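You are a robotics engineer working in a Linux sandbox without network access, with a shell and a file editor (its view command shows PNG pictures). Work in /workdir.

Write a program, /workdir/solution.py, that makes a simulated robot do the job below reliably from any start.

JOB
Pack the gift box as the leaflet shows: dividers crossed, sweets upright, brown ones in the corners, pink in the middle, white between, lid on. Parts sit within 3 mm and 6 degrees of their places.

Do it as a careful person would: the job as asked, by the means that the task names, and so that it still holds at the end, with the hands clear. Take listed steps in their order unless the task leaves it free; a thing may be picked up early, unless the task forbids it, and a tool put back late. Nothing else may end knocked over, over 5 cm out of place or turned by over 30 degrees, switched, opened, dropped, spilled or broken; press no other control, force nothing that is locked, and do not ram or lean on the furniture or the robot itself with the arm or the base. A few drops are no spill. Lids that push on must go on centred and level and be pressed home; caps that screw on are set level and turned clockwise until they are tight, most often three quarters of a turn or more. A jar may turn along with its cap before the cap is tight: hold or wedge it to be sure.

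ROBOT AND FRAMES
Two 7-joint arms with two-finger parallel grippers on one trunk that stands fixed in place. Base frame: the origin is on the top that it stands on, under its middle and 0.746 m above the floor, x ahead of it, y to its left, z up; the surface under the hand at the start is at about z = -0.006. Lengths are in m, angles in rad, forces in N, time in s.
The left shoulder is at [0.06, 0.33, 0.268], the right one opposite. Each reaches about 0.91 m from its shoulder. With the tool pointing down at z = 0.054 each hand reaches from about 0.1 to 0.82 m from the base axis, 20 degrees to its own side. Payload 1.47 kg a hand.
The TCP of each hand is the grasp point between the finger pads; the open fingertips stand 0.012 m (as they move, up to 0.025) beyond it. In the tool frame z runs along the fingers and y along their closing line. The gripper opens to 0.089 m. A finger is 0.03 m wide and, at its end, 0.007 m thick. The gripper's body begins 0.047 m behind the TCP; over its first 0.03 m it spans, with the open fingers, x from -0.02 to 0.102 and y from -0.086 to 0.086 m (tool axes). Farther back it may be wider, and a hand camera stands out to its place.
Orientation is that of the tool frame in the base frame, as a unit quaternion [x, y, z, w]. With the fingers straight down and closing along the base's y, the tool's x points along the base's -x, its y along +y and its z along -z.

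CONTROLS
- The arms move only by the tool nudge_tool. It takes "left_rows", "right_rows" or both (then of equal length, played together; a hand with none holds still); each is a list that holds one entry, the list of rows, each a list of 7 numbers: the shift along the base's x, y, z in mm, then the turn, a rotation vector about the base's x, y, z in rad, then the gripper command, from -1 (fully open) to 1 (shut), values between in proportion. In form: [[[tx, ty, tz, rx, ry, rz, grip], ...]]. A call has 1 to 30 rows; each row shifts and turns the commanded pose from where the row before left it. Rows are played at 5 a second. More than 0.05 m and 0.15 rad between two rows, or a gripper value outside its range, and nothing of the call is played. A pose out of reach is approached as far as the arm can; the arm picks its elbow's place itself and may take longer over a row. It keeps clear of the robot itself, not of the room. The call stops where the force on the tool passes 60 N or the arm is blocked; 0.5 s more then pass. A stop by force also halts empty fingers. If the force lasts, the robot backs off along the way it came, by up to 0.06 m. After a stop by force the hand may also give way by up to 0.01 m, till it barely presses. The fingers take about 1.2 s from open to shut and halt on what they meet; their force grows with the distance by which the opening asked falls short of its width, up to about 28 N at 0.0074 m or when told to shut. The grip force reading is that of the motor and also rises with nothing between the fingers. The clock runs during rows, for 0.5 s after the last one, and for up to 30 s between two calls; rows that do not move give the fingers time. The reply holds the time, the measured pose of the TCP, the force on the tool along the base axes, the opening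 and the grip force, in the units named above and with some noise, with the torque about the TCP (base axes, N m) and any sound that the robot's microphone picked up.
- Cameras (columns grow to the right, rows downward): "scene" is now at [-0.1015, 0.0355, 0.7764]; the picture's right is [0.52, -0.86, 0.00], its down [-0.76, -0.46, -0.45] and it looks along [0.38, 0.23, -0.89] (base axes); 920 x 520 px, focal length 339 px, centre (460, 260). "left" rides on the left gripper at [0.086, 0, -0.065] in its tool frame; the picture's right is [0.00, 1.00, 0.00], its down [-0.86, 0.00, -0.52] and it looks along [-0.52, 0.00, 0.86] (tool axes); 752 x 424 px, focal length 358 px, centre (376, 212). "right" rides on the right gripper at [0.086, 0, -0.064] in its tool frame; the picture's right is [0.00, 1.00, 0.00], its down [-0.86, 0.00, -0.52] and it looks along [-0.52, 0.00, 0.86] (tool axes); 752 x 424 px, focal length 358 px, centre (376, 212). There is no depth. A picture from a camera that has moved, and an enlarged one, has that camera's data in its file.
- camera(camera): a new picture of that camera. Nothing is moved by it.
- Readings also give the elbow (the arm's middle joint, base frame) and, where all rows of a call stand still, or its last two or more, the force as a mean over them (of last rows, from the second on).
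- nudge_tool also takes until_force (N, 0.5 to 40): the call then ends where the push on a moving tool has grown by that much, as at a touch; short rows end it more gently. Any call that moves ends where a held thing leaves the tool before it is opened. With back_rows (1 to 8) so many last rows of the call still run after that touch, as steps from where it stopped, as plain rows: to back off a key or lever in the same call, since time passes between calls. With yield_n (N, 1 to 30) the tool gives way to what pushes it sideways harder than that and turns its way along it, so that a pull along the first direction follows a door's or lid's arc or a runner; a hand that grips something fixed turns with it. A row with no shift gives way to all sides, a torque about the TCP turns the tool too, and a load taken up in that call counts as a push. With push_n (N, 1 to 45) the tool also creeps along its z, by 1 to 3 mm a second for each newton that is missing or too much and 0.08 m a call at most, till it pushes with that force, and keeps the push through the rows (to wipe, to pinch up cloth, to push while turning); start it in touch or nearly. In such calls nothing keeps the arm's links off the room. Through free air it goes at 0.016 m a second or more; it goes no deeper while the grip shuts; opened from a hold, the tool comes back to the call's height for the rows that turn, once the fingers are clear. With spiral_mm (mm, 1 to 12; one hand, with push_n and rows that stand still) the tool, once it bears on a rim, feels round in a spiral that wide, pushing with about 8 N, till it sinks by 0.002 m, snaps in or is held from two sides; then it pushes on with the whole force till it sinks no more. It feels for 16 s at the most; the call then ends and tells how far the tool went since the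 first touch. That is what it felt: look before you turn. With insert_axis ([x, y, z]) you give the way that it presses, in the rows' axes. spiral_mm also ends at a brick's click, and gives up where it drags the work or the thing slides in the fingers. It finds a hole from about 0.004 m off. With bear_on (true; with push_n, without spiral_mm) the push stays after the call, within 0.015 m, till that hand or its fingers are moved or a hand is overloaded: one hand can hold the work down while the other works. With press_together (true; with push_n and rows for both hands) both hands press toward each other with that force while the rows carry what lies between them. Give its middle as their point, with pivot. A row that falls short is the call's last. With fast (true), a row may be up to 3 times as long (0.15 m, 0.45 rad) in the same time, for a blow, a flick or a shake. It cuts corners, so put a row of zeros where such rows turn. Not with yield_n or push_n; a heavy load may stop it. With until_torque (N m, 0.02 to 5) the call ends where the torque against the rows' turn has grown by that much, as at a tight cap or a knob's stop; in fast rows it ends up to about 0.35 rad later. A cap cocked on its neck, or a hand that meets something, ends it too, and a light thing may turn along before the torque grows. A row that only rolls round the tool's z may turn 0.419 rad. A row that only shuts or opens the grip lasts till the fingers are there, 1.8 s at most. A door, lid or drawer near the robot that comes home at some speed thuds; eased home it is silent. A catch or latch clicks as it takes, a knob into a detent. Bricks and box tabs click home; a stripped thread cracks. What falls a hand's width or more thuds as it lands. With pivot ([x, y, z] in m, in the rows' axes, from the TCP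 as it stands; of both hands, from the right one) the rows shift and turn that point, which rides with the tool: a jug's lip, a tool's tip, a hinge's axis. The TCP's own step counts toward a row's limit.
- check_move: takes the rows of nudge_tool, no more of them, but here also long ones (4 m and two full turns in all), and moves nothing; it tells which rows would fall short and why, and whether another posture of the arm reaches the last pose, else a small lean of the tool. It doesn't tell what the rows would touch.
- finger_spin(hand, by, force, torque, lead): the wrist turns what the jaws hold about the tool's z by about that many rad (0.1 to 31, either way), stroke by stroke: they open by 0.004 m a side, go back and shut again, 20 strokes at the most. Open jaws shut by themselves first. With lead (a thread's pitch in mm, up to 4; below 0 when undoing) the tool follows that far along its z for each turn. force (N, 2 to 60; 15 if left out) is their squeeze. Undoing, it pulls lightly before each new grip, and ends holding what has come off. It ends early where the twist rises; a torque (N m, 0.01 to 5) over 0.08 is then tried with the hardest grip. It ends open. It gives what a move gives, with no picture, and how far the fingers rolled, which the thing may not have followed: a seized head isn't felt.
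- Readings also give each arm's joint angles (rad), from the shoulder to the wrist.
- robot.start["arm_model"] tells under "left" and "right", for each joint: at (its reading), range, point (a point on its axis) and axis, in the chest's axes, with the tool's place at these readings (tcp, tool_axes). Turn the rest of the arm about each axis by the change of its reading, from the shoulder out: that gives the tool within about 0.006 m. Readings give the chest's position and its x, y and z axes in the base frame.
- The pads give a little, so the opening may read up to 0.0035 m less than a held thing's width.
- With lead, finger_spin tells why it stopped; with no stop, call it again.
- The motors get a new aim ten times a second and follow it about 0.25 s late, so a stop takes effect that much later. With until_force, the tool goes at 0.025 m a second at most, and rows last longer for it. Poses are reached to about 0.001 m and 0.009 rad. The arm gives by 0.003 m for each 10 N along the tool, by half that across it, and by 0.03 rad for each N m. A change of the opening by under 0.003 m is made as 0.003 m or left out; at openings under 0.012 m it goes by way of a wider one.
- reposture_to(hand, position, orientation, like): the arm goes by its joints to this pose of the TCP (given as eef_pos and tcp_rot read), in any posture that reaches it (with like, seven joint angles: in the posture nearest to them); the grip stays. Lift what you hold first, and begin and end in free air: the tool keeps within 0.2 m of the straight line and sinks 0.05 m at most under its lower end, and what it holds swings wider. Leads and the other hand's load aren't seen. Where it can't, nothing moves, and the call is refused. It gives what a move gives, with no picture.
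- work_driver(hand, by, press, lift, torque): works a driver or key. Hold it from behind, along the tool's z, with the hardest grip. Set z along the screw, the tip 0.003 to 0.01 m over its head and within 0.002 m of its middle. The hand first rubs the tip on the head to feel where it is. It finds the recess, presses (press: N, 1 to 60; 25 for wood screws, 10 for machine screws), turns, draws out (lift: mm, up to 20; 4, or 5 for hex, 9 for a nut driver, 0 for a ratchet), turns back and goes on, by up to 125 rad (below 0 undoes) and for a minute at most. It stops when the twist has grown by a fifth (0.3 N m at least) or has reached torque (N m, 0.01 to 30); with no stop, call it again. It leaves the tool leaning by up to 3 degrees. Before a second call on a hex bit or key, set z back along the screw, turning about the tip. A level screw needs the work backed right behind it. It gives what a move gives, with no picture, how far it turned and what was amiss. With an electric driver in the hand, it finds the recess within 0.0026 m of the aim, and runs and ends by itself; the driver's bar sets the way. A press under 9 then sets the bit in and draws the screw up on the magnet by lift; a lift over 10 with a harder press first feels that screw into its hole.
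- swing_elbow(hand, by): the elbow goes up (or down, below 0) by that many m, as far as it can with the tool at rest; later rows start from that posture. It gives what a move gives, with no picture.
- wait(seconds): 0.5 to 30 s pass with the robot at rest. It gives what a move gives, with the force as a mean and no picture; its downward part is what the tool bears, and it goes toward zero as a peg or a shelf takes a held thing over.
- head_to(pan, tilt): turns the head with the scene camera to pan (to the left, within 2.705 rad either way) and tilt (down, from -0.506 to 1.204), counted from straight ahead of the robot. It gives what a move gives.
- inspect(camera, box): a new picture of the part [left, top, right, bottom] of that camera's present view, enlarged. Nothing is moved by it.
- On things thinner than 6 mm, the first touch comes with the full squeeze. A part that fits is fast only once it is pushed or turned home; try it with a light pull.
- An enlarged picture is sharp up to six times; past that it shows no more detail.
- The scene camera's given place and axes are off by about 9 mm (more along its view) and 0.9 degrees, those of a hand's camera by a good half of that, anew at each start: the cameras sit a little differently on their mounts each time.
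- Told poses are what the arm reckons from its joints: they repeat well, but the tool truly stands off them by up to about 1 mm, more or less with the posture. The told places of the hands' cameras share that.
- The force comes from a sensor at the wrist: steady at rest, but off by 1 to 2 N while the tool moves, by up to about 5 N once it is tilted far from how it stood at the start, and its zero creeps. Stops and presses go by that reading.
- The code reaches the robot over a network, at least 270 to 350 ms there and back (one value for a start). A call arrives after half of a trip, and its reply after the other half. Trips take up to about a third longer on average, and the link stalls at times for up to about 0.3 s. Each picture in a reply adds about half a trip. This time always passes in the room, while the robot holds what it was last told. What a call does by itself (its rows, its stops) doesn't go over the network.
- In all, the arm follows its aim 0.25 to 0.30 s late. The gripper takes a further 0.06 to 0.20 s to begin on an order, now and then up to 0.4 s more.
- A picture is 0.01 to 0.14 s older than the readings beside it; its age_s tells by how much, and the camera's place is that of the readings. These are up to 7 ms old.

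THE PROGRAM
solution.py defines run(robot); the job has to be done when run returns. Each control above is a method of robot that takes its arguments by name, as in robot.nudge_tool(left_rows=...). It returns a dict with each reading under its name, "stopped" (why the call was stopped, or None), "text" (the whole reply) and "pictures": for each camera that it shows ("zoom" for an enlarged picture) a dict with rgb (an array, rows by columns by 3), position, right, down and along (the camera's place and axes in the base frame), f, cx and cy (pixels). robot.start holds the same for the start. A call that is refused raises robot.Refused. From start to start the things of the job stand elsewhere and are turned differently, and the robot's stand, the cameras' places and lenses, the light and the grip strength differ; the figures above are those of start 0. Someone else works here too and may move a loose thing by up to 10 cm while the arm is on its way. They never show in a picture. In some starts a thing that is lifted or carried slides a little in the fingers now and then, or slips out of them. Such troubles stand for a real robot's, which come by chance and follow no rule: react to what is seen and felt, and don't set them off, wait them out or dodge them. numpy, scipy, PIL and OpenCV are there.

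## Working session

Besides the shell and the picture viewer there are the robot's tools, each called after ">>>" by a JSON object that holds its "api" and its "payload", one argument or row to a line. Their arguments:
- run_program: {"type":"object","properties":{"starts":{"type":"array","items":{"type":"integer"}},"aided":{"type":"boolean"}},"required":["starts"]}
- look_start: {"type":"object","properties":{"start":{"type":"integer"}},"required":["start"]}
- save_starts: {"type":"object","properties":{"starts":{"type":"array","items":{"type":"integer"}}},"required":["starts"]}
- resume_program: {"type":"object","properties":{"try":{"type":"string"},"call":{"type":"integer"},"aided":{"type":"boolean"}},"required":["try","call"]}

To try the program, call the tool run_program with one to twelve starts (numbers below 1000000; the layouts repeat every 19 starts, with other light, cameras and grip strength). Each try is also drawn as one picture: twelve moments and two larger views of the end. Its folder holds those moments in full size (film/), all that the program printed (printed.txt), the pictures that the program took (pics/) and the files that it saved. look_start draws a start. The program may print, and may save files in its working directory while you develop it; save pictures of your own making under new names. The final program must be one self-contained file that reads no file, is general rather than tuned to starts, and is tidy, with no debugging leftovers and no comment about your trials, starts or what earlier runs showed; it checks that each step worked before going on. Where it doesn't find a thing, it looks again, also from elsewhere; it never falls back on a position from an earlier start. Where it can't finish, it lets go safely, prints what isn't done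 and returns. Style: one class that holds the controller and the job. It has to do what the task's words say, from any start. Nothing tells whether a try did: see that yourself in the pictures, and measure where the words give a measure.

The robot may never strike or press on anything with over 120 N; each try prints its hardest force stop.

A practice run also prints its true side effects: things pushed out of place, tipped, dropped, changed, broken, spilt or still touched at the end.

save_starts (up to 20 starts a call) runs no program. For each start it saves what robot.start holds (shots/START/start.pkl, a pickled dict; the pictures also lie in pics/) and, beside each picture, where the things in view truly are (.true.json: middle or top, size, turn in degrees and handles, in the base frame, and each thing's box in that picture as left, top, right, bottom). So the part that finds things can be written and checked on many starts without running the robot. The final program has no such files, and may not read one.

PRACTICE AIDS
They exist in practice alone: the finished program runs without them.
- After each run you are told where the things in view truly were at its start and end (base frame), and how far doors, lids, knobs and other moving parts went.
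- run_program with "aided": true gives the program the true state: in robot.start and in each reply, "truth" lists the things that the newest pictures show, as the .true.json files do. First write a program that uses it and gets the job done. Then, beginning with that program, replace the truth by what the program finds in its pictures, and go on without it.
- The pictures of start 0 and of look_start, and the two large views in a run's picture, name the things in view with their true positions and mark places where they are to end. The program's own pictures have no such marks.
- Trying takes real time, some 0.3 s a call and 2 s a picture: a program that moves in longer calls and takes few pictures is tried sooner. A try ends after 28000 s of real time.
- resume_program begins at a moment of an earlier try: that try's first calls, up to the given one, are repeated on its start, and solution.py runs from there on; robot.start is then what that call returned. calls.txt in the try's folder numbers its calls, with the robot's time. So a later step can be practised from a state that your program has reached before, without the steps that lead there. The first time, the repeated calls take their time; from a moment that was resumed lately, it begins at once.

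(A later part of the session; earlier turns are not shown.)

```bash
cd /workdir && cat dev/job.py
```

```text
# ---------------------------------------------------------------- the robot and the job

SIDE = {"left": 1, "right": -1}
OTHER = {"left": "right", "right": "left"}
SHOULDER = {"left": np.array([0.06, 0.33]), "right": np.array([0.06, -0.33])}
OPEN = 88.8 * MM
# A hand's pose is that of its nearly shut fingertips: z up the fingers, the camera toward -x.
FINGER = 24.8 * MM
TRAVEL_HEIGHT = 75 * MM
ATTEMPTS = 8

# The first two dividers have their slots up, the other two cross them.
SLOTS = ([pose_of(way * CELL / 2, 0, BOX_FLOOR + DIVIDER_HALF[2], QUARTER) for way in (1, -1)]
         + [pose_of(0, way * CELL / 2, BOX_FLOOR + DIVIDER_HALF[2]) for way in (-1, 1)])
CELLS = {(0, 0): "pink",
         (0, 1): "white", (1, 0): "white", (-1, 0): "white", (0, -1): "white",
         (1, 1): "brown", (-1, 1): "brown", (1, -1): "brown", (-1, -1): "brown"}
# The fingers are too thick for a cell, so they stay just over the dividers.
OVER_DIVIDERS = BOX_FLOOR + 2 * DIVIDER_HALF[2] + 1.2 * MM
# How far below its middle a sweet is held, and the openings that hold it, guide it and draw it by its top.
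FIRM = SimpleNamespace(depth=5.5 * MM, hold=27 * MM, guide=24.5 * MM, draw=22 * MM)
SOFT = SimpleNamespace(depth=2.1 * MM, hold=26 * MM, guide=26.5 * MM, draw=26 * MM)
HANDLING = {"pink": SOFT, "white": FIRM, "brown": FIRM}
OUT_OF_CORNER = 9 * MM
MOST_LEAN = 0.87
LID_DEPTH = 16 * MM
NUDGES = [np.array(way) * size * MM for size in (0.7, 1.5)
          for way in ((0, 0), (0, 1), (0, -1), (1, 0), (-1, 0), (1, 1), (-1, -1), (1, -1), (-1, 1))]


def need(condition, trouble):
    if not condition:
        raise RuntimeError(trouble)


def place_in(cell):
    """A sweet's pose in the box, with x pointing outward."""
    return pose_of(cell[0] * CELL, cell[1] * CELL, BOX_FLOOR + FOOT_BELOW, np.arctan2(cell[1], cell[0]))


def lid_is_home(pose, tolerance=2 * MM):
    """Whether a lid, given in the box's frame, is down on all four sides."""
    sides = placed(pose, np.array([[1, 0, 0], [-1, 0, 0], [0, 1, 0], [0, -1, 0]]) * LID_HALF)
    return abs(sides[:, 2] - BOX_TOP + LID_DEPTH).max() < tolerance


def ways_round(thing, turns, grips, places, wide):
    """The ways to bring a thing that looks alike in so many turns to one of some places in the box's frame."""
    return [SimpleNamespace(thing=thing + pose_of(yaw=2 * np.pi * turn / turns), turns=turns,
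                            grip=grip, cost=cost, place=place, wide=wide)
            for turn, (cost, grip), place in product(range(turns), grips, places)]


def crowding(pose, opening, obstacles):
    """How far, in mm all told, some balls (x, y, z, radius) reach into the room that the fingers take."""
    x, y, z = within(pose, obstacles[:, :3]).T / MM
    gaps = np.array([[abs(x) - half, abs(abs(y) - (opening / MM + thickness) / 2) - thickness / 2, start - z]
                     for half, thickness, start in ((15.5, 7, 0), (9, 14, 7.7))])
    return (obstacles[:, 3] / MM - np.linalg.norm(gaps.clip(0), axis=1)).clip(0).sum()


class BoxPacker:
    """Drives the robot through the leaflet's steps, checking each and repeating what failed."""

    def __init__(self, robot):
        self.robot = robot
        self.readings = dict(robot.start)
        self.jaw = dict.fromkeys(SIDE, OPEN)
        self.aim = {}
        for hand, side in SIDE.items():
            pose = self.hand_pose(hand)
            wound = self.bearing(hand, pose) + side * (np.pi + self.readings[hand + "_joint angles"][6])
            pose[3] = wound + wrapped(pose[3] - wound)
            self.aim[hand] = pose
        self.parked = set()
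        self.lens = {}
        self.searches = {}
        self.table = -5 * MM
        self.box = None
        self.box_lost = True
        self.load = None
        self.dividers_in = 0
        self.packed = set()
        self.vacated = []
        self.lid_on = False
        self.trouble = None
        self.spilt = False

    # ------------------------------------------------------------ moving

    def hand_pose(self, hand):
        turn = Rotation.from_quat(self.readings[hand + "_tcp_rot"]) * Rotation.from_euler("Y", np.pi)
        return np.r_[self.readings[hand + "_eef_pos"] - turn.apply([0, 0, FINGER]), turn.as_euler("ZYX")]

    def opening(self, hand):
        return self.readings[hand + "_opening"]

    def grips(self, hand, force=0.8):
        return self.readings[hand + "_grasp_force"] > force

    @staticmethod
    def bearing(hand, pose):
        return np.arctan2(pose[1] - SHOULDER[hand][1], pose[0] - SHOULDER[hand][0])

    def twist(self, hand, pose):
        """How far the wrist is from one end of its range, which spans nearly a full turn."""
        return SIDE[hand] * (pose[3] - self.bearing(hand, pose)) % (2 * np.pi)

    def unwound(self, hand, pose):
        """The same pose, with its yaw counted so that the wrist stays in its range on the way."""
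        return np.r_[pose[:3], self.bearing(hand, pose) + SIDE[hand] * self.twist(hand, pose), pose[4:]]

    def grip_command(self, hand):
        return float(np.clip(1 - 2 * self.jaw[hand] / OPEN, -1, 1))

    def rows(self, hand, start, goal, stride, turn=0.14):
        """Rows that lead from one pose to another, straight but for bows round the trunk and the arms' feet."""
        def path(count):
            poses = np.linspace(start, goal, count + 1)
            gone = np.linspace(0, apart(start, goal), count + 1)
            for centre, room in ((SHOULDER[OTHER[hand]], 0.22), (np.zeros(2), 0.26), (SHOULDER[hand], 0.28)):
                radii = np.linalg.norm(poses[:, :2] - centre, axis=1)
                least = np.minimum(radii[0] + 10 * gone ** 2, radii[-1] + 10 * gone[::-1] ** 2).clip(0, room)
                poses[:, :2] += unit(poses[:, :2] - centre) * (least - radii).clip(0)[:, None]
            return poses

        length = 40 * np.linalg.norm(np.diff(path(40)[:, :3], axis=0), axis=1).max()
        poses = path(int(max(length / stride, np.linalg.norm(goal[3:] - start[3:]) / turn)) + 1)
        turns = Rotation.from_euler("ZYX", poses[:, 3:])
        shifts = np.diff(poses[:, :3] + turns.apply([0, 0, FINGER]), axis=0) / MM
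        steps = np.c_[shifts, (turns[1:] * turns[:-1].inv()).as_rotvec()]
        return [step + [self.grip_command(hand)] for step in steps.tolist()]

    def play(self, hand, rows, rest=2, **options):
        """Plays the rows and `rest` still ones. Returns why they were stopped, or ''."""
        rows = rows + [[0.0] * 6 + [self.grip_command(hand)]] * rest
        for first in range(0, len(rows), 30):
            self.readings.update(self.robot.nudge_tool(**{hand + "_rows": [rows[first:first + 30]]}, **options))
            if self.readings["stopped"]:
                return self.readings["stopped"]
        return ""

    def drive(self, hand, goal, stride, unwind=False, **options):
        """Moves a hand toward a pose, starting over where the arm fell short. True if it got there."""
        self.parked.discard(hand)
        for _ in range(3):
            start = self.aim[hand]
            goal = np.r_[goal[:3], start[3] + wrapped(goal[3] - start[3]), goal[4:]]
            goal = self.unwound(hand, goal) if unwind else goal
            stopped = self.play(hand, self.rows(hand, start, goal, stride), **options)
            pose = self.hand_pose(hand)
            miss = joined(inverse(goal), pose)
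            if not stopped and abs(miss[:3]).max() < 2 * MM and abs(miss[3:]).max() < 0.02:
                self.aim[hand] = goal
                return True
            self.aim[hand] = self.unwound(hand, pose)
            if "left the tool" in stopped:
                self.play(hand, [])
                need(self.load is None or self.grips(hand), "it slipped out of the fingers")
            elif stopped or np.linalg.norm(self.readings[hand + "_ft_force"]) > 8:
                break
        return False

    def move(self, hand, goal, stride=0.035, **options):
        need(self.drive(hand, goal, stride, **options), "the hand did not get where it should")

    def feel(self, hand, goal, force=3.0):
        """Moves slowly toward a pose. True if the hand touched something on the way."""
        return not self.drive(hand, goal, 2 * MM, until_force=force)

    def settle(self, hand, goal):
        """Moves to a pose and corrects what the arm lands beside it."""
        self.move(hand, goal, stride=0.015)
        for _ in range(3):
            error = self.hand_pose(hand)[:3] - goal[:3]
            if abs(error).max() < 0.45 * MM:
                break
            self.aim[hand] = self.aim[hand] + pose_of(*(0.7 * error))
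            self.move(hand, goal)

    def set_jaw(self, hand, opening):
        self.jaw[hand] = opening
        if self.play(hand, [], rest=3):
            self.play(hand, [], rest=3)
            self.aim[hand] = self.unwound(hand, self.hand_pose(hand))

    def rise(self, hand, height=TRAVEL_HEIGHT):
        missing = self.table + height - self.aim[hand][2]
        if missing > 2 * MM:
            self.move(hand, raised(self.aim[hand], missing), stride=0.012)

    def travel(self, hand, goal, roughly=False):
        """Goes to or over a pose, above the things on the table and with the other arm out of the way."""
        self.park(OTHER[hand])
        self.rise(hand)
        over = raised(goal, max(0.0, self.table + TRAVEL_HEIGHT - goal[2]))
        need(self.drive(hand, over, 0.035, unwind=True) or roughly, "the hand did not get where it should")

    def park(self, hand):
        if hand not in self.parked:
            side = SIDE[hand]
            self.drive(hand, raised(self.aim[hand], max(0.0, 0.125 - self.aim[hand][2])), 0.015)
            if not self.drive(hand, pose_of(0.18, side * 0.64, 0.2, side * 2.0), 0.035, unwind=True):
                self.untangle(hand)
                raise RuntimeError("the arm did not get out of the way")
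            self.parked.add(hand)

    def untangle(self, hand):
        """Brings an arm back to the posture that it began in."""
        start = self.robot.start
        self.readings.update(self.robot.reposture_to(
            hand=hand, position=list(start[hand + "_eef_pos"]), orientation=list(start[hand + "_tcp_rot"]),
            like=list(start[hand + "_joint angles"])))
        self.aim[hand] = self.unwound(hand, self.hand_pose(hand))

    # ------------------------------------------------------------ planning

    def can_reach(self, hand, poses):
        self.park(OTHER[hand])
        route = [self.aim[hand]]
        for pose in poses:
            pose = self.unwound(hand, pose)
            route += [raised(pose, 0.06), pose, raised(pose, 0.06)]
        rows = [row for leg in zip(route, route[1:]) for row in self.rows(hand, *leg, 0.15, 0.6)]
        return "every row is in reach" in self.robot.check_move(**{hand + "_rows": [rows]})["text"]

    def strain(self, hand, pose):
        """How awkward a pose is: near the wrist's stop, far out, or with the camera by the leaflet."""
        margin = np.pi - abs(self.twist(hand, pose) - np.pi)
        distance = apart(placed(pose, [0, 0, 0.15]), SHOULDER[hand])
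        if margin < 0.25 or not 0.15 < distance < 0.72:
            return np.inf
        return (ramp(margin, 0.7, 0.25) + distance + 2 * ramp(distance, 0.21, 0.15)
                + 0.2 * abs(wrapped(pose[3])) + 2 * ramp(abs(wrapped(pose[3])), 1.9, 2.8))

    def choose(self, ways, roughly=False):
        """The easiest way that is in reach, with the hand for it."""
        options = []
        for hand, way in product(SIDE, ways):
            poses = [joined(way.thing, way.grip), joined(self.box, way.place, way.grip)]
            cost = way.cost + sum(self.strain(hand, pose) for pose in poses)
            cost += 0.2 * abs(wrapped(poses[0][3] - poses[1][3]))
            cost += 0.3 if hand in self.parked else 0.1 * (abs(wrapped(poses[0][3] - self.aim[hand][3])) > 0.2)
            if cost < np.inf:
                options.append((cost, poses, SimpleNamespace(hand=hand, **vars(way))))
        need(options, "it is out of reach")
        best = min(options, key=lambda option: option[0])[2]
        options.sort(key=lambda option: option[0] + 3 * (option[2].hand != best.hand))
        plan = next((plan for _, poses, plan in options[:80] if self.can_reach(plan.hand, poses)), None)
        need(plan or roughly, "it is out of reach")
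        return plan or best

    def obstacles(self, sweets):
        """The box's rim and guides and some sweets, as balls (x, y, z, radius)."""
        wall = np.array([[73.5, y, 38, 2.5] for y in range(-72, 73, 6)] + [[71, y, 27, 5] for y in (-24, 24)]) * MM
        walls = [np.c_[placed(self.box + pose_of(yaw=k * QUARTER), wall[:, :3]), wall[:, 3]] for k in range(4)]
        return np.vstack(walls + [[*pose[:3], CUP_RIM + 3 * MM] for pose in sweets])

    def in_box(self, pose):
        return abs(within(self.box, pose[:3])[:2]).max() < BOX_OUTER

    # ------------------------------------------------------------ looking

    def look(self, hand):
        picture = self.robot.camera(camera=hand)["pictures"][hand]
        view = make_view(picture, self.lens.get(hand, np.zeros(7)))
        if hand in self.lens:
            hide_fingers(view, self.hand_pose(hand), self.opening(hand))
        return view

    def head_view(self, side):
        """An enlarged view of one half of the table, with the arms out of the way."""
        for hand in SIDE:
            self.park(hand)
        camera = self.robot.start["pictures"]["scene"]
        middle = np.array([camera["cx"] - SIDE[side] * 0.27 * camera["f"], camera["cy"]])
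        half = np.array([0.42, 0.237]) * camera["f"]
        part = np.r_[middle - half, middle + half].astype(int).tolist()
        return make_view(self.robot.inspect(camera="scene", box=part)["pictures"]["zoom"], np.zeros(7))

    def sightings(self, side, search):
        """What a search finds in one view of the table after another: from the head, then from the hands."""
        hands = (side, OTHER[side])
        for hand in hands:
            yield from search(self.head_view(hand))
        for hand, y in product(hands, (0.24, 0.44, 0.04)):
            self.jaw[hand] = OPEN
            self.park(OTHER[hand])
            self.rise(hand, 0.13)
            self.travel(hand, pose_of(0.28, SIDE[hand] * y, 0.22, SIDE[hand] * QUARTER, 0.3))
            yield from search(self.look(hand))

    def look_at(self, spot, height=TRAVEL_HEIGHT, twist=2.4):
        """Brings a hand's camera over a spot. Returns the hand and its view."""
        hand = min(SIDE, key=lambda hand: abs(apart(spot, SHOULDER[hand]) - 0.42) + 0.1 * (hand in self.parked))
        over = pose_of(*spot[:2], self.table + height, self.bearing(hand, spot) + SIDE[hand] * twist)
        self.jaw[hand] = OPEN
        self.travel(hand, joined(over, pose_of(-15 * MM)), roughly=True)
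        return hand, self.look(hand)

    def enlarged(self, hand, view, spot):
        half = (view.centre + 0.5) / 3
        middle = project(view, spot[:3]).clip(half, 5 * half)
< truncated lines 306-472 >
...     slot, slots_up = SLOTS[number], number < 2
        divider = self.find(f"divider with its slots {'up' if slots_up else 'down'}", "left",
                            lambda view: self.loose_dividers(view, TABLE_AREA, LEVEL, slots_up))
        grips = [(abs(along) * 50 + abs(lean) * 8, pose_of(along, 0, 8 * MM * abs(lean), pitch=lean))
                 for along in (0, -CELL, CELL) for lean in (0, -0.25, 0.25, 0.5)]
        plan = self.approach(divider, lambda view, near: self.loose_dividers(view, (*near, 0.14), SLIDING, slots_up),
                             lambda pose: ways_round(pose, 2, grips, [slot, slot + pose_of(yaw=np.pi)], 20 * MM))
        hand = plan.hand
        self.take(plan, 18 * MM, 0)
        plan.held[[3, 5]] = 0
        over_rim = BOX_TOP - BOX_FLOOR
        self.line_up(plan, measure_held, (over_rim + 8 * MM, over_rim + 2.5 * MM))
        need(self.lower_in(hand, self.seat(plan)), "it does not go into its guides")
        self.let_go(hand, 14 * MM)
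        self.rise(hand, 0.09)
        view = self.look(hand)
        self.measure_box(view)
        _, share = fit([seen_from(self.box, view)], DIVIDER, plan.place, [0, 2 * MM, 2 * MM, 0.02, 0.02, 0], 3 * MM)
        need(share > 0.45, "it does not stand in its guides")
        self.dividers_in += 1

    # ------------------------------------------------------------ sweets

    def tray_level(self):
        """The height of the middle of a sweet on the tray."""
        return self.table + TRAY_FLOOR + FOOT_BELOW

    def loose_sweets(self, view, area, z, kind):
        return [pose_of(*sweet.pose[:2], z) for sweet in find_sweets(view, area, z, 24)
                if sweet.kind == kind and apart(sweet.pose, self.box) > 0.088]

    def next_sweet(self, kind):
        """An upright sweet of a kind and its neighbours. After a mishap, none is taken to be upright unseen."""
        def search(view):
            spots = sweet_spots(view, TABLE_AREA, z)[::-1] if self.spilt else []
            return self.loose_sweets(view, TABLE_AREA, z, kind) + [spot for spot in spots if not self.in_box(spot)]

        z = self.tray_level()
        if self.trouble:
            self.spilt = True
            self.check_sweets()
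        if not self.spilt:
            return self.find(f"{kind} sweet", "right", search), []
        for spot in self.sightings("right", search):
            sweet = self.stand_up(spot)
            if sweet and sweet.kind == kind:
                return sweet.pose, sweet.neighbours
        raise RuntimeError(f"no {kind} sweet is to be seen")

    def pack_sweet(self, cell):
        def ways(pose):
            grips = [(0, pose_of(-back, 0, -handling.depth, yaw)) for yaw in (0, np.pi)]
            for way in ways_round(pose, 12, grips, [place_in(cell)], 44 * MM):
                way.cost += crowding(joined(way.thing, way.grip), way.wide, self.obstacles(neighbours))
                yield way

        def measure_held(view, held):
            need(self.grips(hand), "it is not in the fingers")
            return fit([view], SWEETS[kind], held, [3 * MM, 0.5 * MM, 0, 0, 0, 0], 4 * MM)[0]

        kind, handling, back = CELLS[cell], HANDLING[CELLS[cell]], OUT_OF_CORNER * all(cell)
        sweet, neighbours = self.next_sweet(kind)
        plan = self.approach(sweet, lambda view, near: self.loose_sweets(view, (*near, 0.055), sweet[2], kind), ways)
        hand = plan.hand
        self.vacated.append(plan.thing)
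        self.take(plan, 18 * MM + handling.depth, handling.hold)
        plan.held[4:] = 0
        drop = OVER_DIVIDERS + plan.held[2] - plan.place[2]
        self.line_up(plan, measure_held, (drop + 18 * MM, drop))
        self.let_go(hand, 36 * MM)
        self.set_jaw(hand, handling.guide)
        self.set_jaw(hand, 32 * MM)
        self.rise(hand)
        self.centre_sweet(cell, self.look(hand))

    def offset(self, cell, view):
        """How far a sweet stands from the middle of its cell, along the box's axes. Infinite if it is not seen."""
        place = place_in(cell)
        pose, share = fit([seen_from(self.box, view)], SWEETS[CELLS[cell]], place, [5 * MM, 5 * MM, 0, 0, 0, 0])
        return (pose - place)[:2] if share > 0.5 else np.full(2, np.inf)

    def centre_sweet(self, cell, view):
        """Counts a cell as packed once its sweet stands in the middle, drawing it there by its top if need be."""
        self.packed.discard(cell)
        self.measure_box(view)
        if np.linalg.norm(self.offset(cell, view)) > 2 * MM:
            place = place_in(cell)
            sweet = self.examine(joined(self.box, place))
            need(sweet and sweet.upright and sweet.kind == CELLS[cell], "it does not stand in its cell")
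            if not any(cell):
                place[3] = np.arctan2(*within(self.box, sweet.pose[:3])[1::-1]) + QUARTER
            grips = [(0, pose_of(-OUT_OF_CORNER * all(cell), 0, OVER_DIVIDERS - place[2], yaw)) for yaw in (0, np.pi)]
            self.draw_to_middle(cell, self.choose(ways_round(joined(self.box, place), 1, grips, [place], 37 * MM)))
        self.packed.add(cell)

    def draw_to_middle(self, cell, plan):
        """The closing fingers centre a sweet one way, and the hand draws it the other way."""
        hand = plan.hand
        self.jaw[hand] = plan.wide
        for tolerance in (1.7 * MM, 2 * MM, 2.5 * MM):
            self.travel(hand, joined(self.box, plan.place, plan.grip))
            view = self.look(hand)
            need(self.measure_box(view), "the box is not where it was seen")
            offset = self.offset(cell, view)
            need(np.isfinite(offset).all(), "it does not stand in its cell")
            if np.linalg.norm(offset) < tolerance:
                return
            outward = offset @ [np.cos(plan.place[3]), np.sin(plan.place[3])]
            start, end = (joined(self.box, plan.place, pose_of(min(way * outward, 0)), plan.grip) for way in (1, -1))
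            self.settle(hand, raised(start, 16 * MM))
            need(not self.feel(hand, start), "the fingers met something")
            self.set_jaw(hand, HANDLING[CELLS[cell]].draw)
            self.settle(hand, raised(end, 1 * MM))
            self.set_jaw(hand, plan.wide)
        raise RuntimeError("it does not stay in the middle of its cell")

    # ------------------------------------------------------------ sweets that have fallen

    def is_packed(self, spot):
        return any(apart(spot, joined(self.box, place_in(cell))) < 14 * MM for cell in self.packed)

    def check_sweets(self):
        """Takes out of the box what has fallen into it, and centres the sweets that were pushed aside."""
        _, view = self.look_at(self.box, 0.12)
        need(self.measure_box(view), "the box is not where it was seen")
        for spot in sweet_spots(view, (*self.box[:2], 0.12), self.tray_level()):
            if self.in_box(spot) and not self.is_packed(spot):
                self.stand_up(spot)
        for cell in sorted(self.packed):
            self.centre_sweet(cell, view)

    def examine(self, spot):
        """The sweet nearest a spot, as enlarged views from two sides show it, with its neighbours. Or None."""
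        hand, view = self.look_at(spot)
        spots = sweet_spots(view, (*spot[:2], 0.11), self.tray_level())
        spot = min((other for other in spots if apart(other, spot) < 0.035),
                   key=lambda other: apart(other, spot), default=spot)
        first = self.enlarged(hand, view, spot)
        sweet = recognise([first, self.enlarged(*self.look_at(spot, twist=0.6), spot)], spot)
        if sweet:
            sweet.neighbours = [other for other in spots if other is not spot and apart(other, sweet.pose) > 0.024]
        return sweet

    def stand_up(self, spot):
        """Sees to it that the loose sweet at a spot stands upright and out of the box. Returns it, or None."""
        sweet, berth = self.examine(spot), None
        if sweet is None or self.is_packed(sweet.pose):
            return None
        for _ in range(7):
            if sweet.upright and not self.in_box(sweet.pose):
                return sweet
            berth = self.free_spot(sweet) if berth is None else berth
            self.shift_sweet(sweet, berth)
            sweet = self.examine(berth)
            need(sweet, "it is not where it was set down")
        raise RuntimeError("it does not stand up")

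    def free_spot(self, sweet):
        """A place that a sweet was taken from and where no other one lies now."""
        for spot in reversed(self.vacated):
            others = sweet_spots(self.look_at(spot)[1], (*spot[:2], 0.08), self.tray_level())
            if all(apart(other, spot) > 0.048 or apart(other, sweet.pose) < 0.024 for other in others):
                return spot
        return self.vacated[-1] if self.in_box(sweet.pose) and self.vacated else sweet.pose

    def shift_sweet(self, sweet, spot):
        """Takes a sweet however it lies and sets it down at a spot, as nearly upright as the hand can lean."""
        lowest = self.table + OVER_DIVIDERS * self.in_box(sweet.pose) - sweet.pose[2]
        obstacles, picks = self.obstacles(sweet.neighbours), []
        for yaw, back, wide in product(np.arange(24) * np.pi / 12, (-11, -5, 0, 5, 11), (44 * MM, 37 * MM)):
            thing, grip = pose_of(*sweet.pose[:3], yaw), pose_of(-back * MM, 0, max(-FIRM.depth, lowest))
            axis = within(thing, placed(sweet.pose, [0, 0, 1]))
            lean = np.clip(wrapped(np.arctan2(-axis[0], axis[2]) - 1) + 1, 0, MOST_LEAN * (back >= 0))
            cost = 4 * np.arccos(min((turned(0, lean) @ axis)[2], 1)) + abs(back - 5 * lean) / 6 + (wide < 0.04)
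            picks.append((cost + 2 * crowding(joined(thing, grip), wide, obstacles), thing, grip, lean, wide))
        ways = []
        for cost, thing, grip, lean, wide in sorted(picks, key=lambda pick: pick[0])[:12]:
            places = [joined(inverse(self.box), pose_of(*spot[:3], k * np.pi / 4, lean)) for k in range(8)]
            ways += ways_round(thing, 1, [(cost, grip)], places, wide)
        plan = self.choose(ways)
        hand = plan.hand
        self.jaw[hand] = plan.wide
        self.travel(hand, joined(plan.thing, plan.grip))
        self.take(plan, 26 * MM, *np.array([27, 24, 21, 18]) * MM)
        self.travel(hand, self.seat(plan))
        self.move(hand, raised(self.seat(plan), 35 * MM))
        self.feel(hand, raised(self.seat(plan), -5 * MM), 2)
        self.let_go(hand, 44 * MM)
        self.rise(hand)

    # ------------------------------------------------------------ lid

    def loose_lids(self, view, area):
        return [pose_of(*pose[:2], self.table, pose[3]) for pose in self.squares(view, area, LID)
                if not self.in_box(pose)]

    def measure_lid(self, plan):
        plan.held, share = fit([seen_from(self.hand_pose(plan.hand), self.look(plan.hand))], LID, plan.held,
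                               [5 * MM, 5 * MM, 3 * MM, 0.1, 0.05, 0.05], 8 * MM)
        need(share > 0.5, "it is not in the fingers")

    def press_lid(self, plan, nudge):
        """Sets the lid level on the box and presses it down. True if it went home."""
        hand = plan.hand
        for height in (10 * MM, 3 * MM):
            self.measure_lid(plan)
            self.settle(hand, raised(self.seat(plan), LID_DEPTH + height) + pose_of(*nudge))
        goal = raised(self.aim[hand], -LID_DEPTH - 20 * MM)
        for force in (4, 15, 25):
            self.feel(hand, goal, force)
            short = self.hand_pose(hand)[2] - self.seat(plan)[2]
            if short > LID_DEPTH - 3 * MM or (force > 4 and short < 1.5 * MM):
                break
        self.measure_lid(plan)
        return lid_is_home(joined(inverse(self.box), self.hand_pose(hand), plan.held))

    def put_lid(self):
        self.check_sweets()
        lid = self.find("lid", "left", lambda view: self.loose_lids(view, TABLE_AREA))
        grips = [(abs(lean) * 8 + yaw * 2, pose_of(z=LID_TOP + 2 * MM + 15 * MM * abs(lean), yaw=yaw, pitch=lean))
                 for yaw in (0, np.pi / 4) for lean in (0, -0.25, 0.25)]
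        places = [pose_of(z=BOX_TOP - LID_DEPTH, yaw=k * QUARTER) for k in range(4)]
        plan = self.approach(lid, lambda view, near: self.loose_lids(view, (*near, 0.22)),
                             lambda pose: ways_round(pose, 4, grips, places, 60 * MM))
        hand = plan.hand
        self.take(plan, 22 * MM, 30 * MM)
        for nudge in NUDGES[:9]:
            self.rise(hand, 0.09)
            self.travel(hand, raised(self.seat(plan), 0.04))
            if self.press_lid(plan, 1.5 * nudge):
                break
        else:
            raise RuntimeError("it does not go home")
        self.let_go(hand, 60 * MM)
        self.rise(hand, 0.14)
        pose, share = fit([seen_from(self.box, self.look(hand))], LID, plan.place, [5 * MM] * 3 + [0.05] * 3)
        need(share > 0.5 and lid_is_home(pose, 3 * MM), "it does not stay on")
        self.lid_on = True

    # ------------------------------------------------------------ the job

    def pending(self):
        """The steps that are still to do, in their order: (name, action, arguments)."""
        steps = [(f"check of the {hand} camera", self.calibrate, (hand,))
                 for hand in ("right", "left") if hand not in self.lens]
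        steps += [(f"divider {number + 1}", self.pack_divider, (number,))
                  for number in range(self.dividers_in, len(SLOTS))]
        steps += [(f"{kind} sweet {cell}", self.pack_sweet, (cell,))
                  for cell, kind in CELLS.items() if cell not in self.packed]
        return steps + [("lid", self.put_lid, ())] * (not self.lid_on)

    def trouble_with(self, action, *arguments):
        """Does something. Returns what went wrong, or None."""
        try:
            action(*arguments)
        except (RuntimeError, self.robot.Refused) as trouble:
            return str(trouble)
        return None

    def attempt(self, action, arguments):
        """Tries a step once. If it fails, the hands are freed and the trouble is kept for the next try."""
        trouble = self.trouble_with(self.find_box) if self.box_lost else None
        self.trouble = trouble or self.trouble_with(action, *arguments)
        if self.trouble:
            self.trouble_with(self.recover)

    def begin(self):
        self.robot.head_to(pan=0.0, tilt=1.1)
        for hand in SIDE:
            self.drive(hand, np.r_[0.35, self.aim[hand][1], 0.28, self.aim[hand][3:]], 0.035)

    def work(self):
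        tries = Counter()
        while steps := self.pending():
            name, action, arguments = steps[0]
            tries[name] += 1
            if tries[name] > ATTEMPTS:
                print(f"Not done: {name} ({self.trouble})", *(later[0] for later in steps[1:]), sep=", ")
                break
            self.attempt(action, arguments)
        for hand in SIDE:
            self.trouble_with(self.park, hand)


def run(robot):
    packer = BoxPacker(robot)
    packer.begin()
    packer.work()
```

```bash
cd /workdir && sed -n 303,475p dev/job.py
```

```text
    def enlarged(self, hand, view, spot):
        half = (view.centre + 0.5) / 3
        middle = project(view, spot[:3]).clip(half, 5 * half)
        part = np.r_[middle - half, middle + half].astype(int).tolist()
        return balanced_like(view, make_view(self.robot.inspect(camera=hand, box=part)["pictures"]["zoom"], view.lens))

    def find(self, name, side, search):
        """The next sighting of a kind of thing. When the sightings run out, the search begins anew."""
        found = next(self.searches[name], None) if name in self.searches else None
        if found is None:
            self.searches[name] = self.sightings(side, search)
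            found = next(self.searches[name], None)
        need(found is not None, f"no {name} is to be seen")
        return found

    def squares(self, view, area, model):
        pose = find_square(view, area, self.table, model)
        return [] if pose is None else [pose]

    def note_box(self, pose):
        """Keeps the box's pose, with its sides numbered as before."""
        before = 0.0 if self.box is None else self.box[3]
        self.box = pose_of(*pose[:2], self.table, before + wrapped(pose[3] - before, QUARTER))

    def find_box(self):
        self.note_box(self.find("box", "left", lambda view: self.squares(view, TABLE_AREA, BOX)))
        self.box_lost = False

    def measure_box(self, view):
        """Updates the box's pose from a close view. False if the view does not show it."""
        guesses = [self.box] + self.squares(view, (*self.box[:2], 0.22), BOX)
        guesses = [pose_of(*guess[:2], self.table, guess[3]) for guess in guesses]
        pose, share = best_fit(view, BOX, guesses, [5 * MM, 5 * MM, 0.5 * MM, 0.05, 0, 0], 4 * MM)
        if share > 0.35:
            self.note_box(pose)
            self.searches.pop("box", None)
        self.box_lost = share <= 0.35
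        return not self.box_lost

    def calibrate(self, hand):
        """Finds how a hand's camera sits, from views of the empty box and of the fingers over its floor."""
        self.jaw[hand] = 60 * MM
        yaw = min((0, SIDE[hand] * QUARTER), key=lambda turn: self.strain(hand, self.box + pose_of(yaw=turn)))
        views, poses = [], []
        for offset in ((0.02, 0.04, 0.15), (0, -0.025, 0.085)):
            self.travel(hand, joined(self.box, pose_of(yaw=yaw), pose_of(*offset)))
            views.append(self.look(hand))
            poses.append(find_square(views[-1], (*self.box[:2], 0.25), self.table, BOX))
            self.box_lost = poses[-1] is None
            need(not self.box_lost, "the box is not where it was seen")
            self.note_box(poses[-1])
        need(apart(*poses) < 8 * MM, "the box moved")
        inside = joined(self.box, pose_of(z=18 * MM, yaw=yaw))
        self.travel(hand, inside)
        need(not self.feel(hand, inside), "something is in the box")
        views.append(self.look(hand))
        fingers = joined(self.hand_pose(hand), pose_of(z=3.9 * MM))
        lens, box, agreed = fit_lens(views, poses[-1], fingers, self.opening(hand))
        need(agreed, "the views of the box do not agree")
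        self.lens[hand], self.table = lens, box[2]
        self.note_box(box)

    # ------------------------------------------------------------ picking and placing

    def approach(self, thing, search, ways):
        """Hovers over a thing until a fresh look finds it right under the hand. Returns the plan for it."""
        for look in range(5):
            plan = self.choose(ways(thing), roughly=look == 0)
            self.jaw[plan.hand] = plan.wide
            self.travel(plan.hand, joined(plan.thing, plan.grip), roughly=look == 0)
            found = search(self.look(plan.hand), thing[:2])
            need(found, "it is not where it was seen")
            thing = min(found, key=lambda pose: apart(pose, plan.thing))
            if look > 0 and apart(thing, plan.thing) < 3 * MM:
                yaw = plan.thing[3] + wrapped(thing[3] - plan.thing[3], 2 * np.pi / plan.turns)
                plan.thing = pose_of(*thing[:3], yaw)
                return plan
        raise RuntimeError("it does not keep still")

    def take(self, plan, clearance, *openings):
        """Lowers the open fingers round a thing, feeling for the last stretch, and closes them till they hold."""
        hand, goal = plan.hand, joined(plan.thing, plan.grip)
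        self.settle(hand, raised(goal, clearance))
        need(not self.feel(hand, goal), "the fingers met something")
        for opening in openings:
            self.set_jaw(hand, opening)
            if self.grips(hand, 5):
                break
        self.load = plan
        need(self.grips(hand), "the fingers closed on nothing")
        plan.held = joined(inverse(self.hand_pose(hand)), plan.thing)
        plan.held[1] = 0
        self.move(hand, raised(self.aim[hand], 15 * MM), stride=4 * MM)

    def let_go(self, hand, opening):
        self.load = None
        self.set_jaw(hand, opening)

    def seat(self, plan):
        """The hand's pose that brings the held thing to its place."""
        return joined(self.box, plan.place, inverse(plan.held))

    def line_up(self, plan, measure_held, heights):
        """Lowers a held thing toward its place in stages, looking at it and at the box before each."""
        hand, stage = plan.hand, 0
        self.travel(hand, self.seat(plan))
        for _ in range(len(heights) + 5):
            before, view = self.seat(plan), self.look(hand)
            plan.held = measure_held(seen_from(self.hand_pose(hand), view), plan.held)
            if not self.measure_box(view):
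                self.rise(hand, 0.15)
                need(self.measure_box(self.look(hand)), "the box is not where it was seen")
            goal = self.seat(plan)
            if apart(goal, before) + BOX_OUTER * abs(wrapped(goal[3] - before[3])) > 4 * MM:
                self.travel(hand, goal)
                stage = 0
            else:
                need(stage == 0 or not self.feel(hand, raised(goal, heights[stage])), "it met something")
                self.settle(hand, raised(goal, heights[stage]))
                stage += 1
            if stage == len(heights):
                return
        raise RuntimeError("it does not keep still")

    def lower_in(self, hand, seat):
        """Lowers by feel; where it catches, lifts a little and tries beside it. True once it is down."""
        def press(force):
            self.feel(hand, np.r_[self.aim[hand][:2], seat[2] - 5 * MM, seat[3:]], force)
            return self.hand_pose(hand)[2] - seat[2]

        for x, y in NUDGES:
            short = press(2.5)
            if 1.5 * MM < short < 6.5 * MM:
                short = press(9.0)
            if short < 4.5 * MM:
                return True
            self.move(hand, raised(self.aim[hand], 2.5 * MM))
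            self.settle(hand, raised(seat, short + 2 * MM) + pose_of(*turned(seat[3]) @ [x, y, 0]))
        return False

    def recover(self):
        """Sets down what a hand still holds, where it was taken from, and lifts both hands clear."""
        plan, self.load = self.load, None
        if plan is not None:
            self.searches.clear()
            if self.grips(plan.hand):
                goal = joined(plan.thing, inverse(plan.held))
                self.travel(plan.hand, goal)
                self.settle(plan.hand, raised(goal, 25 * MM))
                self.lower_in(plan.hand, goal)
            self.set_jaw(plan.hand, plan.wide)
        for hand in SIDE:
            self.rise(hand)

    # ------------------------------------------------------------ dividers

    def loose_dividers(self, view, area, spread, slots_up):
        z = self.table + DIVIDER_IN_RACK
        found = [np.r_[pose[:2], z, pose[3:]] for pose in find_dividers(view, area, z, spread)
                 if apart(pose, self.box) > BOX_OUTER and (notch_depth(view, pose) > 0.14) == slots_up]
        return sorted(found, key=lambda pose: -pose[0])

    def pack_divider(self, number):
        def measure_held(view, held):
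            held, share = fit([view], DIVIDER, slid_to_corners(view, held, 12 * MM),
                              [5 * MM, 0.5 * MM, 0, 0.01, 0.02, 0], 1.2 * MM)
            need(share > 0.2, "it is not in the fingers")
            return held

        slot, slots_up = SLOTS[number], number < 2
        divider = self.find(f"divider with its slots {'up' if slots_up else 'down'}", "left",
                            lambda view: self.loose_dividers(view, TABLE_AREA, LEVEL, slots_up))
        grips = [(abs(along) * 50 + abs(lean) * 8, pose_of(along, 0, 8 * MM * abs(lean), pitch=lean))
```

```bash
cd /workdir && sed -n 1,330p dev/vision.py
```

```text
"""Packs the gift box: crossed dividers, nine sweets by colour, then the lid.

A thing's pose is [x, y, z, yaw, pitch, roll] in the base frame. Things are found by
matching templates in top views and measured by fitting their outlines to edges.
"""
from collections import Counter
from functools import cache
from itertools import product
from types import SimpleNamespace

import cv2
import numpy as np
from numpy.lib.stride_tricks import sliding_window_view
from scipy.ndimage import gaussian_filter1d
from scipy.optimize import least_squares
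from scipy.spatial.transform import Rotation

MM = 0.001
QUARTER = np.pi / 2

# The box and the lid are measured from the middle of their foot.
BOX_OUTER, BOX_INNER, BOX_TOP, BOX_FLOOR = 75 * MM, 71.8 * MM, 39.5 * MM, 4 * MM
CELL = 48 * MM
LID_HALF, LID_TOP, RIBBON_HALF, BOW_WIDTH = 79 * MM, 20.5 * MM, 9 * MM, 37.6 * MM
# A divider is measured from its middle, a sweet from the middle of its ball.
DIVIDER_HALF = np.array([71, 1, 11]) * MM
DIVIDER_IN_RACK = 17 * MM
BALL, CUP_RIM, CUP_FOOT = 14.6 * MM, 16 * MM, 11.3 * MM
RIM_BELOW, FOOT_BELOW = 1.8 * MM, 16.6 * MM
TRAY_FLOOR = 4.3 * MM


# ---------------------------------------------------------------- geometry

def turned(yaw, pitch=0.0, roll=0.0):
    return Rotation.from_euler("ZYX", [yaw, pitch, roll]).as_matrix()


def placed(pose, points):
    """Points of a thing's own frame in the base frame."""
    return pose[:3] + np.asarray(points) @ turned(*pose[3:]).T


def within(pose, points):
    """Points of the base frame in a thing's own frame."""
    return (np.asarray(points) - pose[:3]) @ turned(*pose[3:])


def pose_of(x=0.0, y=0.0, z=0.0, yaw=0.0, pitch=0.0, roll=0.0):
    return np.array([x, y, z, yaw, pitch, roll], float)


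def joined(*poses):
    """The last pose in the frame that the first is given in; each is given in the one before."""
    place, turn = np.zeros(3), np.eye(3)
    for pose in poses:
        place, turn = place + turn @ pose[:3], turn @ turned(*pose[3:])
    return np.r_[place, Rotation.from_matrix(turn).as_euler("ZYX")]


def inverse(pose):
    return np.r_[within(pose, np.zeros(3)), Rotation.from_matrix(turned(*pose[3:]).T).as_euler("ZYX")]


def raised(pose, by):
    return pose + pose_of(z=by)


def wrapped(angle, period=2 * np.pi):
    return (angle + period / 2) % period - period / 2


def unit(vectors):
    return vectors / (np.linalg.norm(vectors, axis=-1, keepdims=True) + 1e-12)


def apart(a, b):
    return float(np.hypot(a[0] - b[0], a[1] - b[1]))


def project(view, points, lens=None):
    """Pixels of points. A lens holds the camera's shift, turn and focal length error."""
    lens = view.lens if lens is None else lens
    local = ((points - view.origin) @ view.axes - lens[:3]) @ cv2.Rodrigues(lens[3:6])[0]
    depth = np.maximum(local[..., 2:], 1e-3)
    return local[..., :2] / depth * view.focal * (1 + lens[6]) + view.centre


def eye(view):
    return view.origin + view.axes @ view.lens[:3]


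def seen_from(pose, view):
    """The same view, with its camera given in a pose's frame."""
    moved = {"origin": within(pose, view.origin), "axes": turned(*pose[3:]).T @ view.axes}
    return SimpleNamespace(**{**vars(view), **moved})


def in_sight(view, pixels):
    """Which pixels lie within the picture and are not hidden by the fingers."""
    column, row = np.moveaxis(pixels.round().clip(0, np.array(view.clear.shape[::-1]) - 1).astype(int), -1, 0)
    return view.clear[row, column] > 0


def hide_fingers(view, hand, opening):
    """Marks what the fingers of the hand that carries the camera hide."""
    shortfall = np.interp(opening / MM, [30, 45, 60, 89], [0, 1.5, 4, 13])
    for way, (half, thickness, start) in product((-1, 1), ((16.5, 8, 1), (11, 16, 8), (12, 22, 32))):
        corners = product((-half, half), way * (opening / MM / 2 + np.array([-0.5, thickness])),
                          shortfall + np.array([start, 65]))
        pixels = project(view, placed(hand, np.array(list(corners)) * MM))
        cv2.fillConvexPoly(view.clear, cv2.convexHull(pixels.round().astype(np.int32)), 0)


# ---------------------------------------------------------------- colours

def make_view(picture, lens):
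    """A picture with its camera, balanced so that the bright greys come out as 1."""
    rgb = np.asarray(picture["rgb"], np.float32)
    some = rgb[::4, ::4].reshape(-1, 3) + 1
    some = some[some.sum(1) >= np.percentile(some.sum(1), 40)]
    some = some[some.min(1) >= np.median(some.min(1))]
    axes = np.array([picture["right"], picture["down"], picture["along"]], float).T
    return SimpleNamespace(
        rgb=rgb / np.median(some, axis=0), lens=lens, focal=picture["f"],
        clear=np.pad(np.ones(np.array(rgb.shape[:2]) - 4, np.uint8), 2),
        origin=np.array(picture["position"], float),
        axes=Rotation.from_matrix(axes).as_matrix(),
        centre=np.array([picture["cx"], picture["cy"]]) - 0.5)


def balanced_like(wide, close):
    """An enlarged view, in the colours that the same things have in the whole view."""
    corner = (wide.centre - close.centre * wide.focal / close.focal).round().clip(0).astype(int)
    height, width = (np.array(close.clear.shape) * wide.focal / close.focal).astype(int)
    close.rgb *= wide.rgb[corner[1]:, corner[0]:][:height, :width].mean((0, 1)) / close.rgb.mean((0, 1))
    return close


def sample(image, pixels):
    pixels = pixels.astype(np.float32)
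    return cv2.remap(image, pixels[..., 0], pixels[..., 1], cv2.INTER_LINEAR,
                     borderMode=cv2.BORDER_REPLICATE)


def ramp(value, zero, one):
    return np.clip((value - zero) / (one - zero), 0, 1)


def lightness(rgb):
    return (rgb[..., 0] + rgb[..., 1]) / 2


def yellowness(rgb):
    return 1.5 * rgb[..., 1] - rgb[..., 2] - 0.5 * rgb[..., 0]


def navy(rgb):
    light = lightness(rgb)
    return ramp((rgb[..., 2] - light) / (rgb[..., 2] + 0.05), 0.08, 0.25) * ramp(light, 0.75, 0.55)


def gold(rgb):
    return ramp(yellowness(rgb) / (np.minimum(rgb[..., 1], 0.8) + 0.08), 0.13, 0.25)


def pink(rgb):
    red = (rgb[..., 0] - rgb[..., 1]) / (rgb[..., 0] + 0.3)
    return ramp(red, 0.17, 0.27) * ramp(rgb[..., 2] / (rgb[..., 1] + 0.01), 0.85, 1.0)


def brown(rgb):
    red, green, blue = np.moveaxis(np.log(rgb + 0.03), -1, 0)
    reddish = ramp(red + 0.4 * blue - 1.4 * green, 0.03, 0.11)
    return reddish * ramp(rgb[..., 1], 0.5, 0.4) * (1 - navy(rgb)) * (1 - pink(rgb))


def white(rgb):
    return ramp(rgb.max(-1) / (rgb.min(-1) + 0.01), 1.45, 1.2) * ramp(rgb[..., 1], 0.3, 0.55)


def flecked(rgb):
    """Where a picture shows the sprinkles of a ball, and not plain faces or the pleats of a cup."""
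    corners = cv2.cornerMinEigenVal(cv2.GaussianBlur(np.log(lightness(rgb) + 0.4), (0, 0), 0.8), 5)
    return cv2.medianBlur((255 * ramp(np.sqrt(corners.clip(0)), 0.007, 0.013)).astype(np.uint8), 13) / 255


# ---------------------------------------------------------------- outlines
# An outline holds, for each sample: the point, the way along the edge and the way out.

def edge(start, end, outward, count):
    start, end = np.asarray(start, float), np.asarray(end, float)
    points = np.linspace(start, end, count)
    return np.stack(np.broadcast_arrays(points, unit(end - start), np.asarray(outward, float)), 1)


def seen_edge(start, end, body, viewer, count):
    """An edge whose way out leads, as the viewer sees it, away from the point `body`."""
    start, end = np.asarray(start, float), np.asarray(end, float)
    across = unit(np.cross(end - start, start - viewer))
    return edge(start, end, across * np.sign(across @ (start - body)), count)


def on_four_sides(side_outline, viewer):
    turns = [turned(k * QUARTER) for k in range(4)]
    return np.concatenate([part @ turn.T for turn in turns for part in side_outline(viewer @ turn)])


def box_outline(viewer):
    def line(half, z, way):
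        return edge([half, -0.93 * half, z], [half, 0.93 * half, z], [way, 0, 0], 28)

    def side(viewer):
        return [line(BOX_OUTER, 0 if viewer[0] > BOX_OUTER else BOX_TOP, 1),
                line(BOX_INNER, BOX_TOP - 1.2 * MM if viewer[0] > BOX_INNER else BOX_FLOOR, -1)]
    return on_four_sides(side, viewer)


def lid_outline(viewer):
    def side(viewer):
        z = 0.5 * MM if viewer[0] > LID_HALF else LID_TOP
        for way in (-1, 1):
            yield edge([LID_HALF, way * 13 * MM, z], [LID_HALF, way * 75 * MM, z], [1, 0, 0], 14)
            yield edge([30 * MM, way * RIBBON_HALF, LID_TOP], [75 * MM, way * RIBBON_HALF, LID_TOP],
                       [0, -way, 0], 8)
    return on_four_sides(side, viewer)


def divider_outline(viewer):
    """The edges between a face that looks at the viewer and one that looks away, and the top corners."""
    parts = []
    for along, count in ((0, 30), (1, 3), (2, 6)):
        first, second = [axis for axis in range(3) if axis != along]
        for a, b in ((-1, -1), (-1, 1), (1, -1), (1, 1)):
            facing = a * viewer[first] > DIVIDER_HALF[first], b * viewer[second] > DIVIDER_HALF[second]
            if facing[0] != facing[1] or (along == 1 and facing[1]):
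                ends = np.zeros((2, 3))
                ends[:, first], ends[:, second] = a, b
                ends[:, along] = np.array([-1, 1]) * (1 - 2.2 / count)
                parts.append(seen_edge(*(ends * DIVIDER_HALF), np.zeros(3), viewer, count))
    return np.concatenate(parts)


def round_outline(viewer, points_for):
    """The outline of a sweet, whose points follow from the normals that graze its ball."""
    sight = unit(viewer)
    first = unit(np.cross(sight, [0.31, 0.95, 0.02]))
    angles = np.linspace(0, 2 * np.pi, 60, endpoint=False)[:, None]
    outward = np.cos(angles) * first + np.sin(angles) * np.cross(sight, first)
    grazing = unit(outward + sight * BALL / np.linalg.norm(viewer))
    return np.stack([points_for(grazing, unit(grazing * [1, 1, 0])), np.cross(sight, outward), outward], 1)


def hull_outline(viewer):
    """The hull of a sweet's ball and its paper cup."""
    def points_for(grazing, level):
        options = np.array([BALL * grazing, CUP_RIM * level - [0, 0, RIM_BELOW],
                            CUP_FOOT * level - [0, 0, FOOT_BELOW]])
        return options[(options * grazing).sum(2).argmax(0), np.arange(len(level))]
    return round_outline(viewer, points_for)


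def ball_outline(viewer):
    """What the paper cup leaves to be seen of a sweet's ball."""
    def points_for(grazing, level):
        covered = BALL * grazing[:, 2:] < -RIM_BELOW
        return np.where(covered, BALL * level - [0, 0, RIM_BELOW], BALL * grazing)
    return round_outline(viewer, points_for)


def finger_outline(opening):
    """The fingertips, from the middle of their ends, with the camera toward -x."""
    parts = []
    for way in (-1, 1):
        scale, pad = np.array([1, way, 1]) * MM, [0, way * opening / 2, 0]
        for start, end, outward in (([-15.4, 2.9, 2.6], [-15.4, 5.7, 2.6], [-1, 0, 0]),
                                    ([-15.4, 7, 4.5], [-15.4, 7, 14], [0, way, 0]),
                                    ([-11, -0.45, 3.2], [11, -0.45, 3.2], [0, -way, 0])):
            parts.append(edge(start * scale + pad, end * scale + pad, outward, 10))
    return np.concatenate(parts)


# A contrast rates how much each place along a line across the outline looks like its edge.

def navy_contrast(slope, inner):
    cool = ramp(inner[..., 0] / (inner[..., 2] + 0.02), 1.35, 1.1) * ramp(lightness(inner), 0.75, 0.55)
    return (2 * slope[..., 0] - 1.2 * slope[..., 2]) * cool


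def gold_contrast(slope, inner):
    return -2.5 * yellowness(slope) * ramp(gold(inner), 0.0, 0.3)


def black_contrast(slope, inner):
    return lightness(slope) * ramp(lightness(inner), 0.55, 0.35)


def brown_contrast(slope, inner):
    return np.maximum(slope @ [-4, 0, 4], slope @ [-3.2, 8, -3.2]) * ramp(brown(inner), 0.0, 0.5)


def white_contrast(slope, inner):
    return np.maximum(-lightness(slope), 0.5 * lightness(slope)) * ramp(lightness(inner), 0.25, 0.45)


def pink_contrast(slope, inner):
    return (2 * slope[..., 1] - 1.5 * slope[..., 0] - 0.5 * slope[..., 2]) * 1.5 * ramp(pink(inner), 0.0, 0.3)


BOX = SimpleNamespace(outline=box_outline, contrast=navy_contrast)
LID = SimpleNamespace(outline=lid_outline, contrast=navy_contrast)
DIVIDER = SimpleNamespace(outline=divider_outline, contrast=gold_contrast)
SWEETS = {"brown": SimpleNamespace(outline=hull_outline, contrast=brown_contrast, colour=brown),
          "white": SimpleNamespace(outline=ball_outline, contrast=white_contrast, colour=white),
          "pink": SimpleNamespace(outline=ball_outline, contrast=pink_contrast, colour=pink)}


# ---------------------------------------------------------------- fitting

def match(view, model, pose, reach):
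    """Finds the edges of the picture that lie within `reach` of a thing's outline."""
    local = model.outline(within(pose, eye(view)))
    pixels, ahead, beyond = (project(view, placed(pose, local[:, 0] + step * MM))
                             for step in (0, local[:, 1], local[:, 2]))
    along = unit(ahead - pixels)
    normal = along[:, ::-1] * [-1, 1]
    normal *= np.sign(((beyond - pixels) * normal).sum(1))[:, None]
    scale = view.focal / np.linalg.norm(pose[:3] - eye(view))
    span = max(2.0, reach * scale)
    steps = np.arange(-np.ceil(span) - 3, np.ceil(span) + 3.1, 0.5)
```

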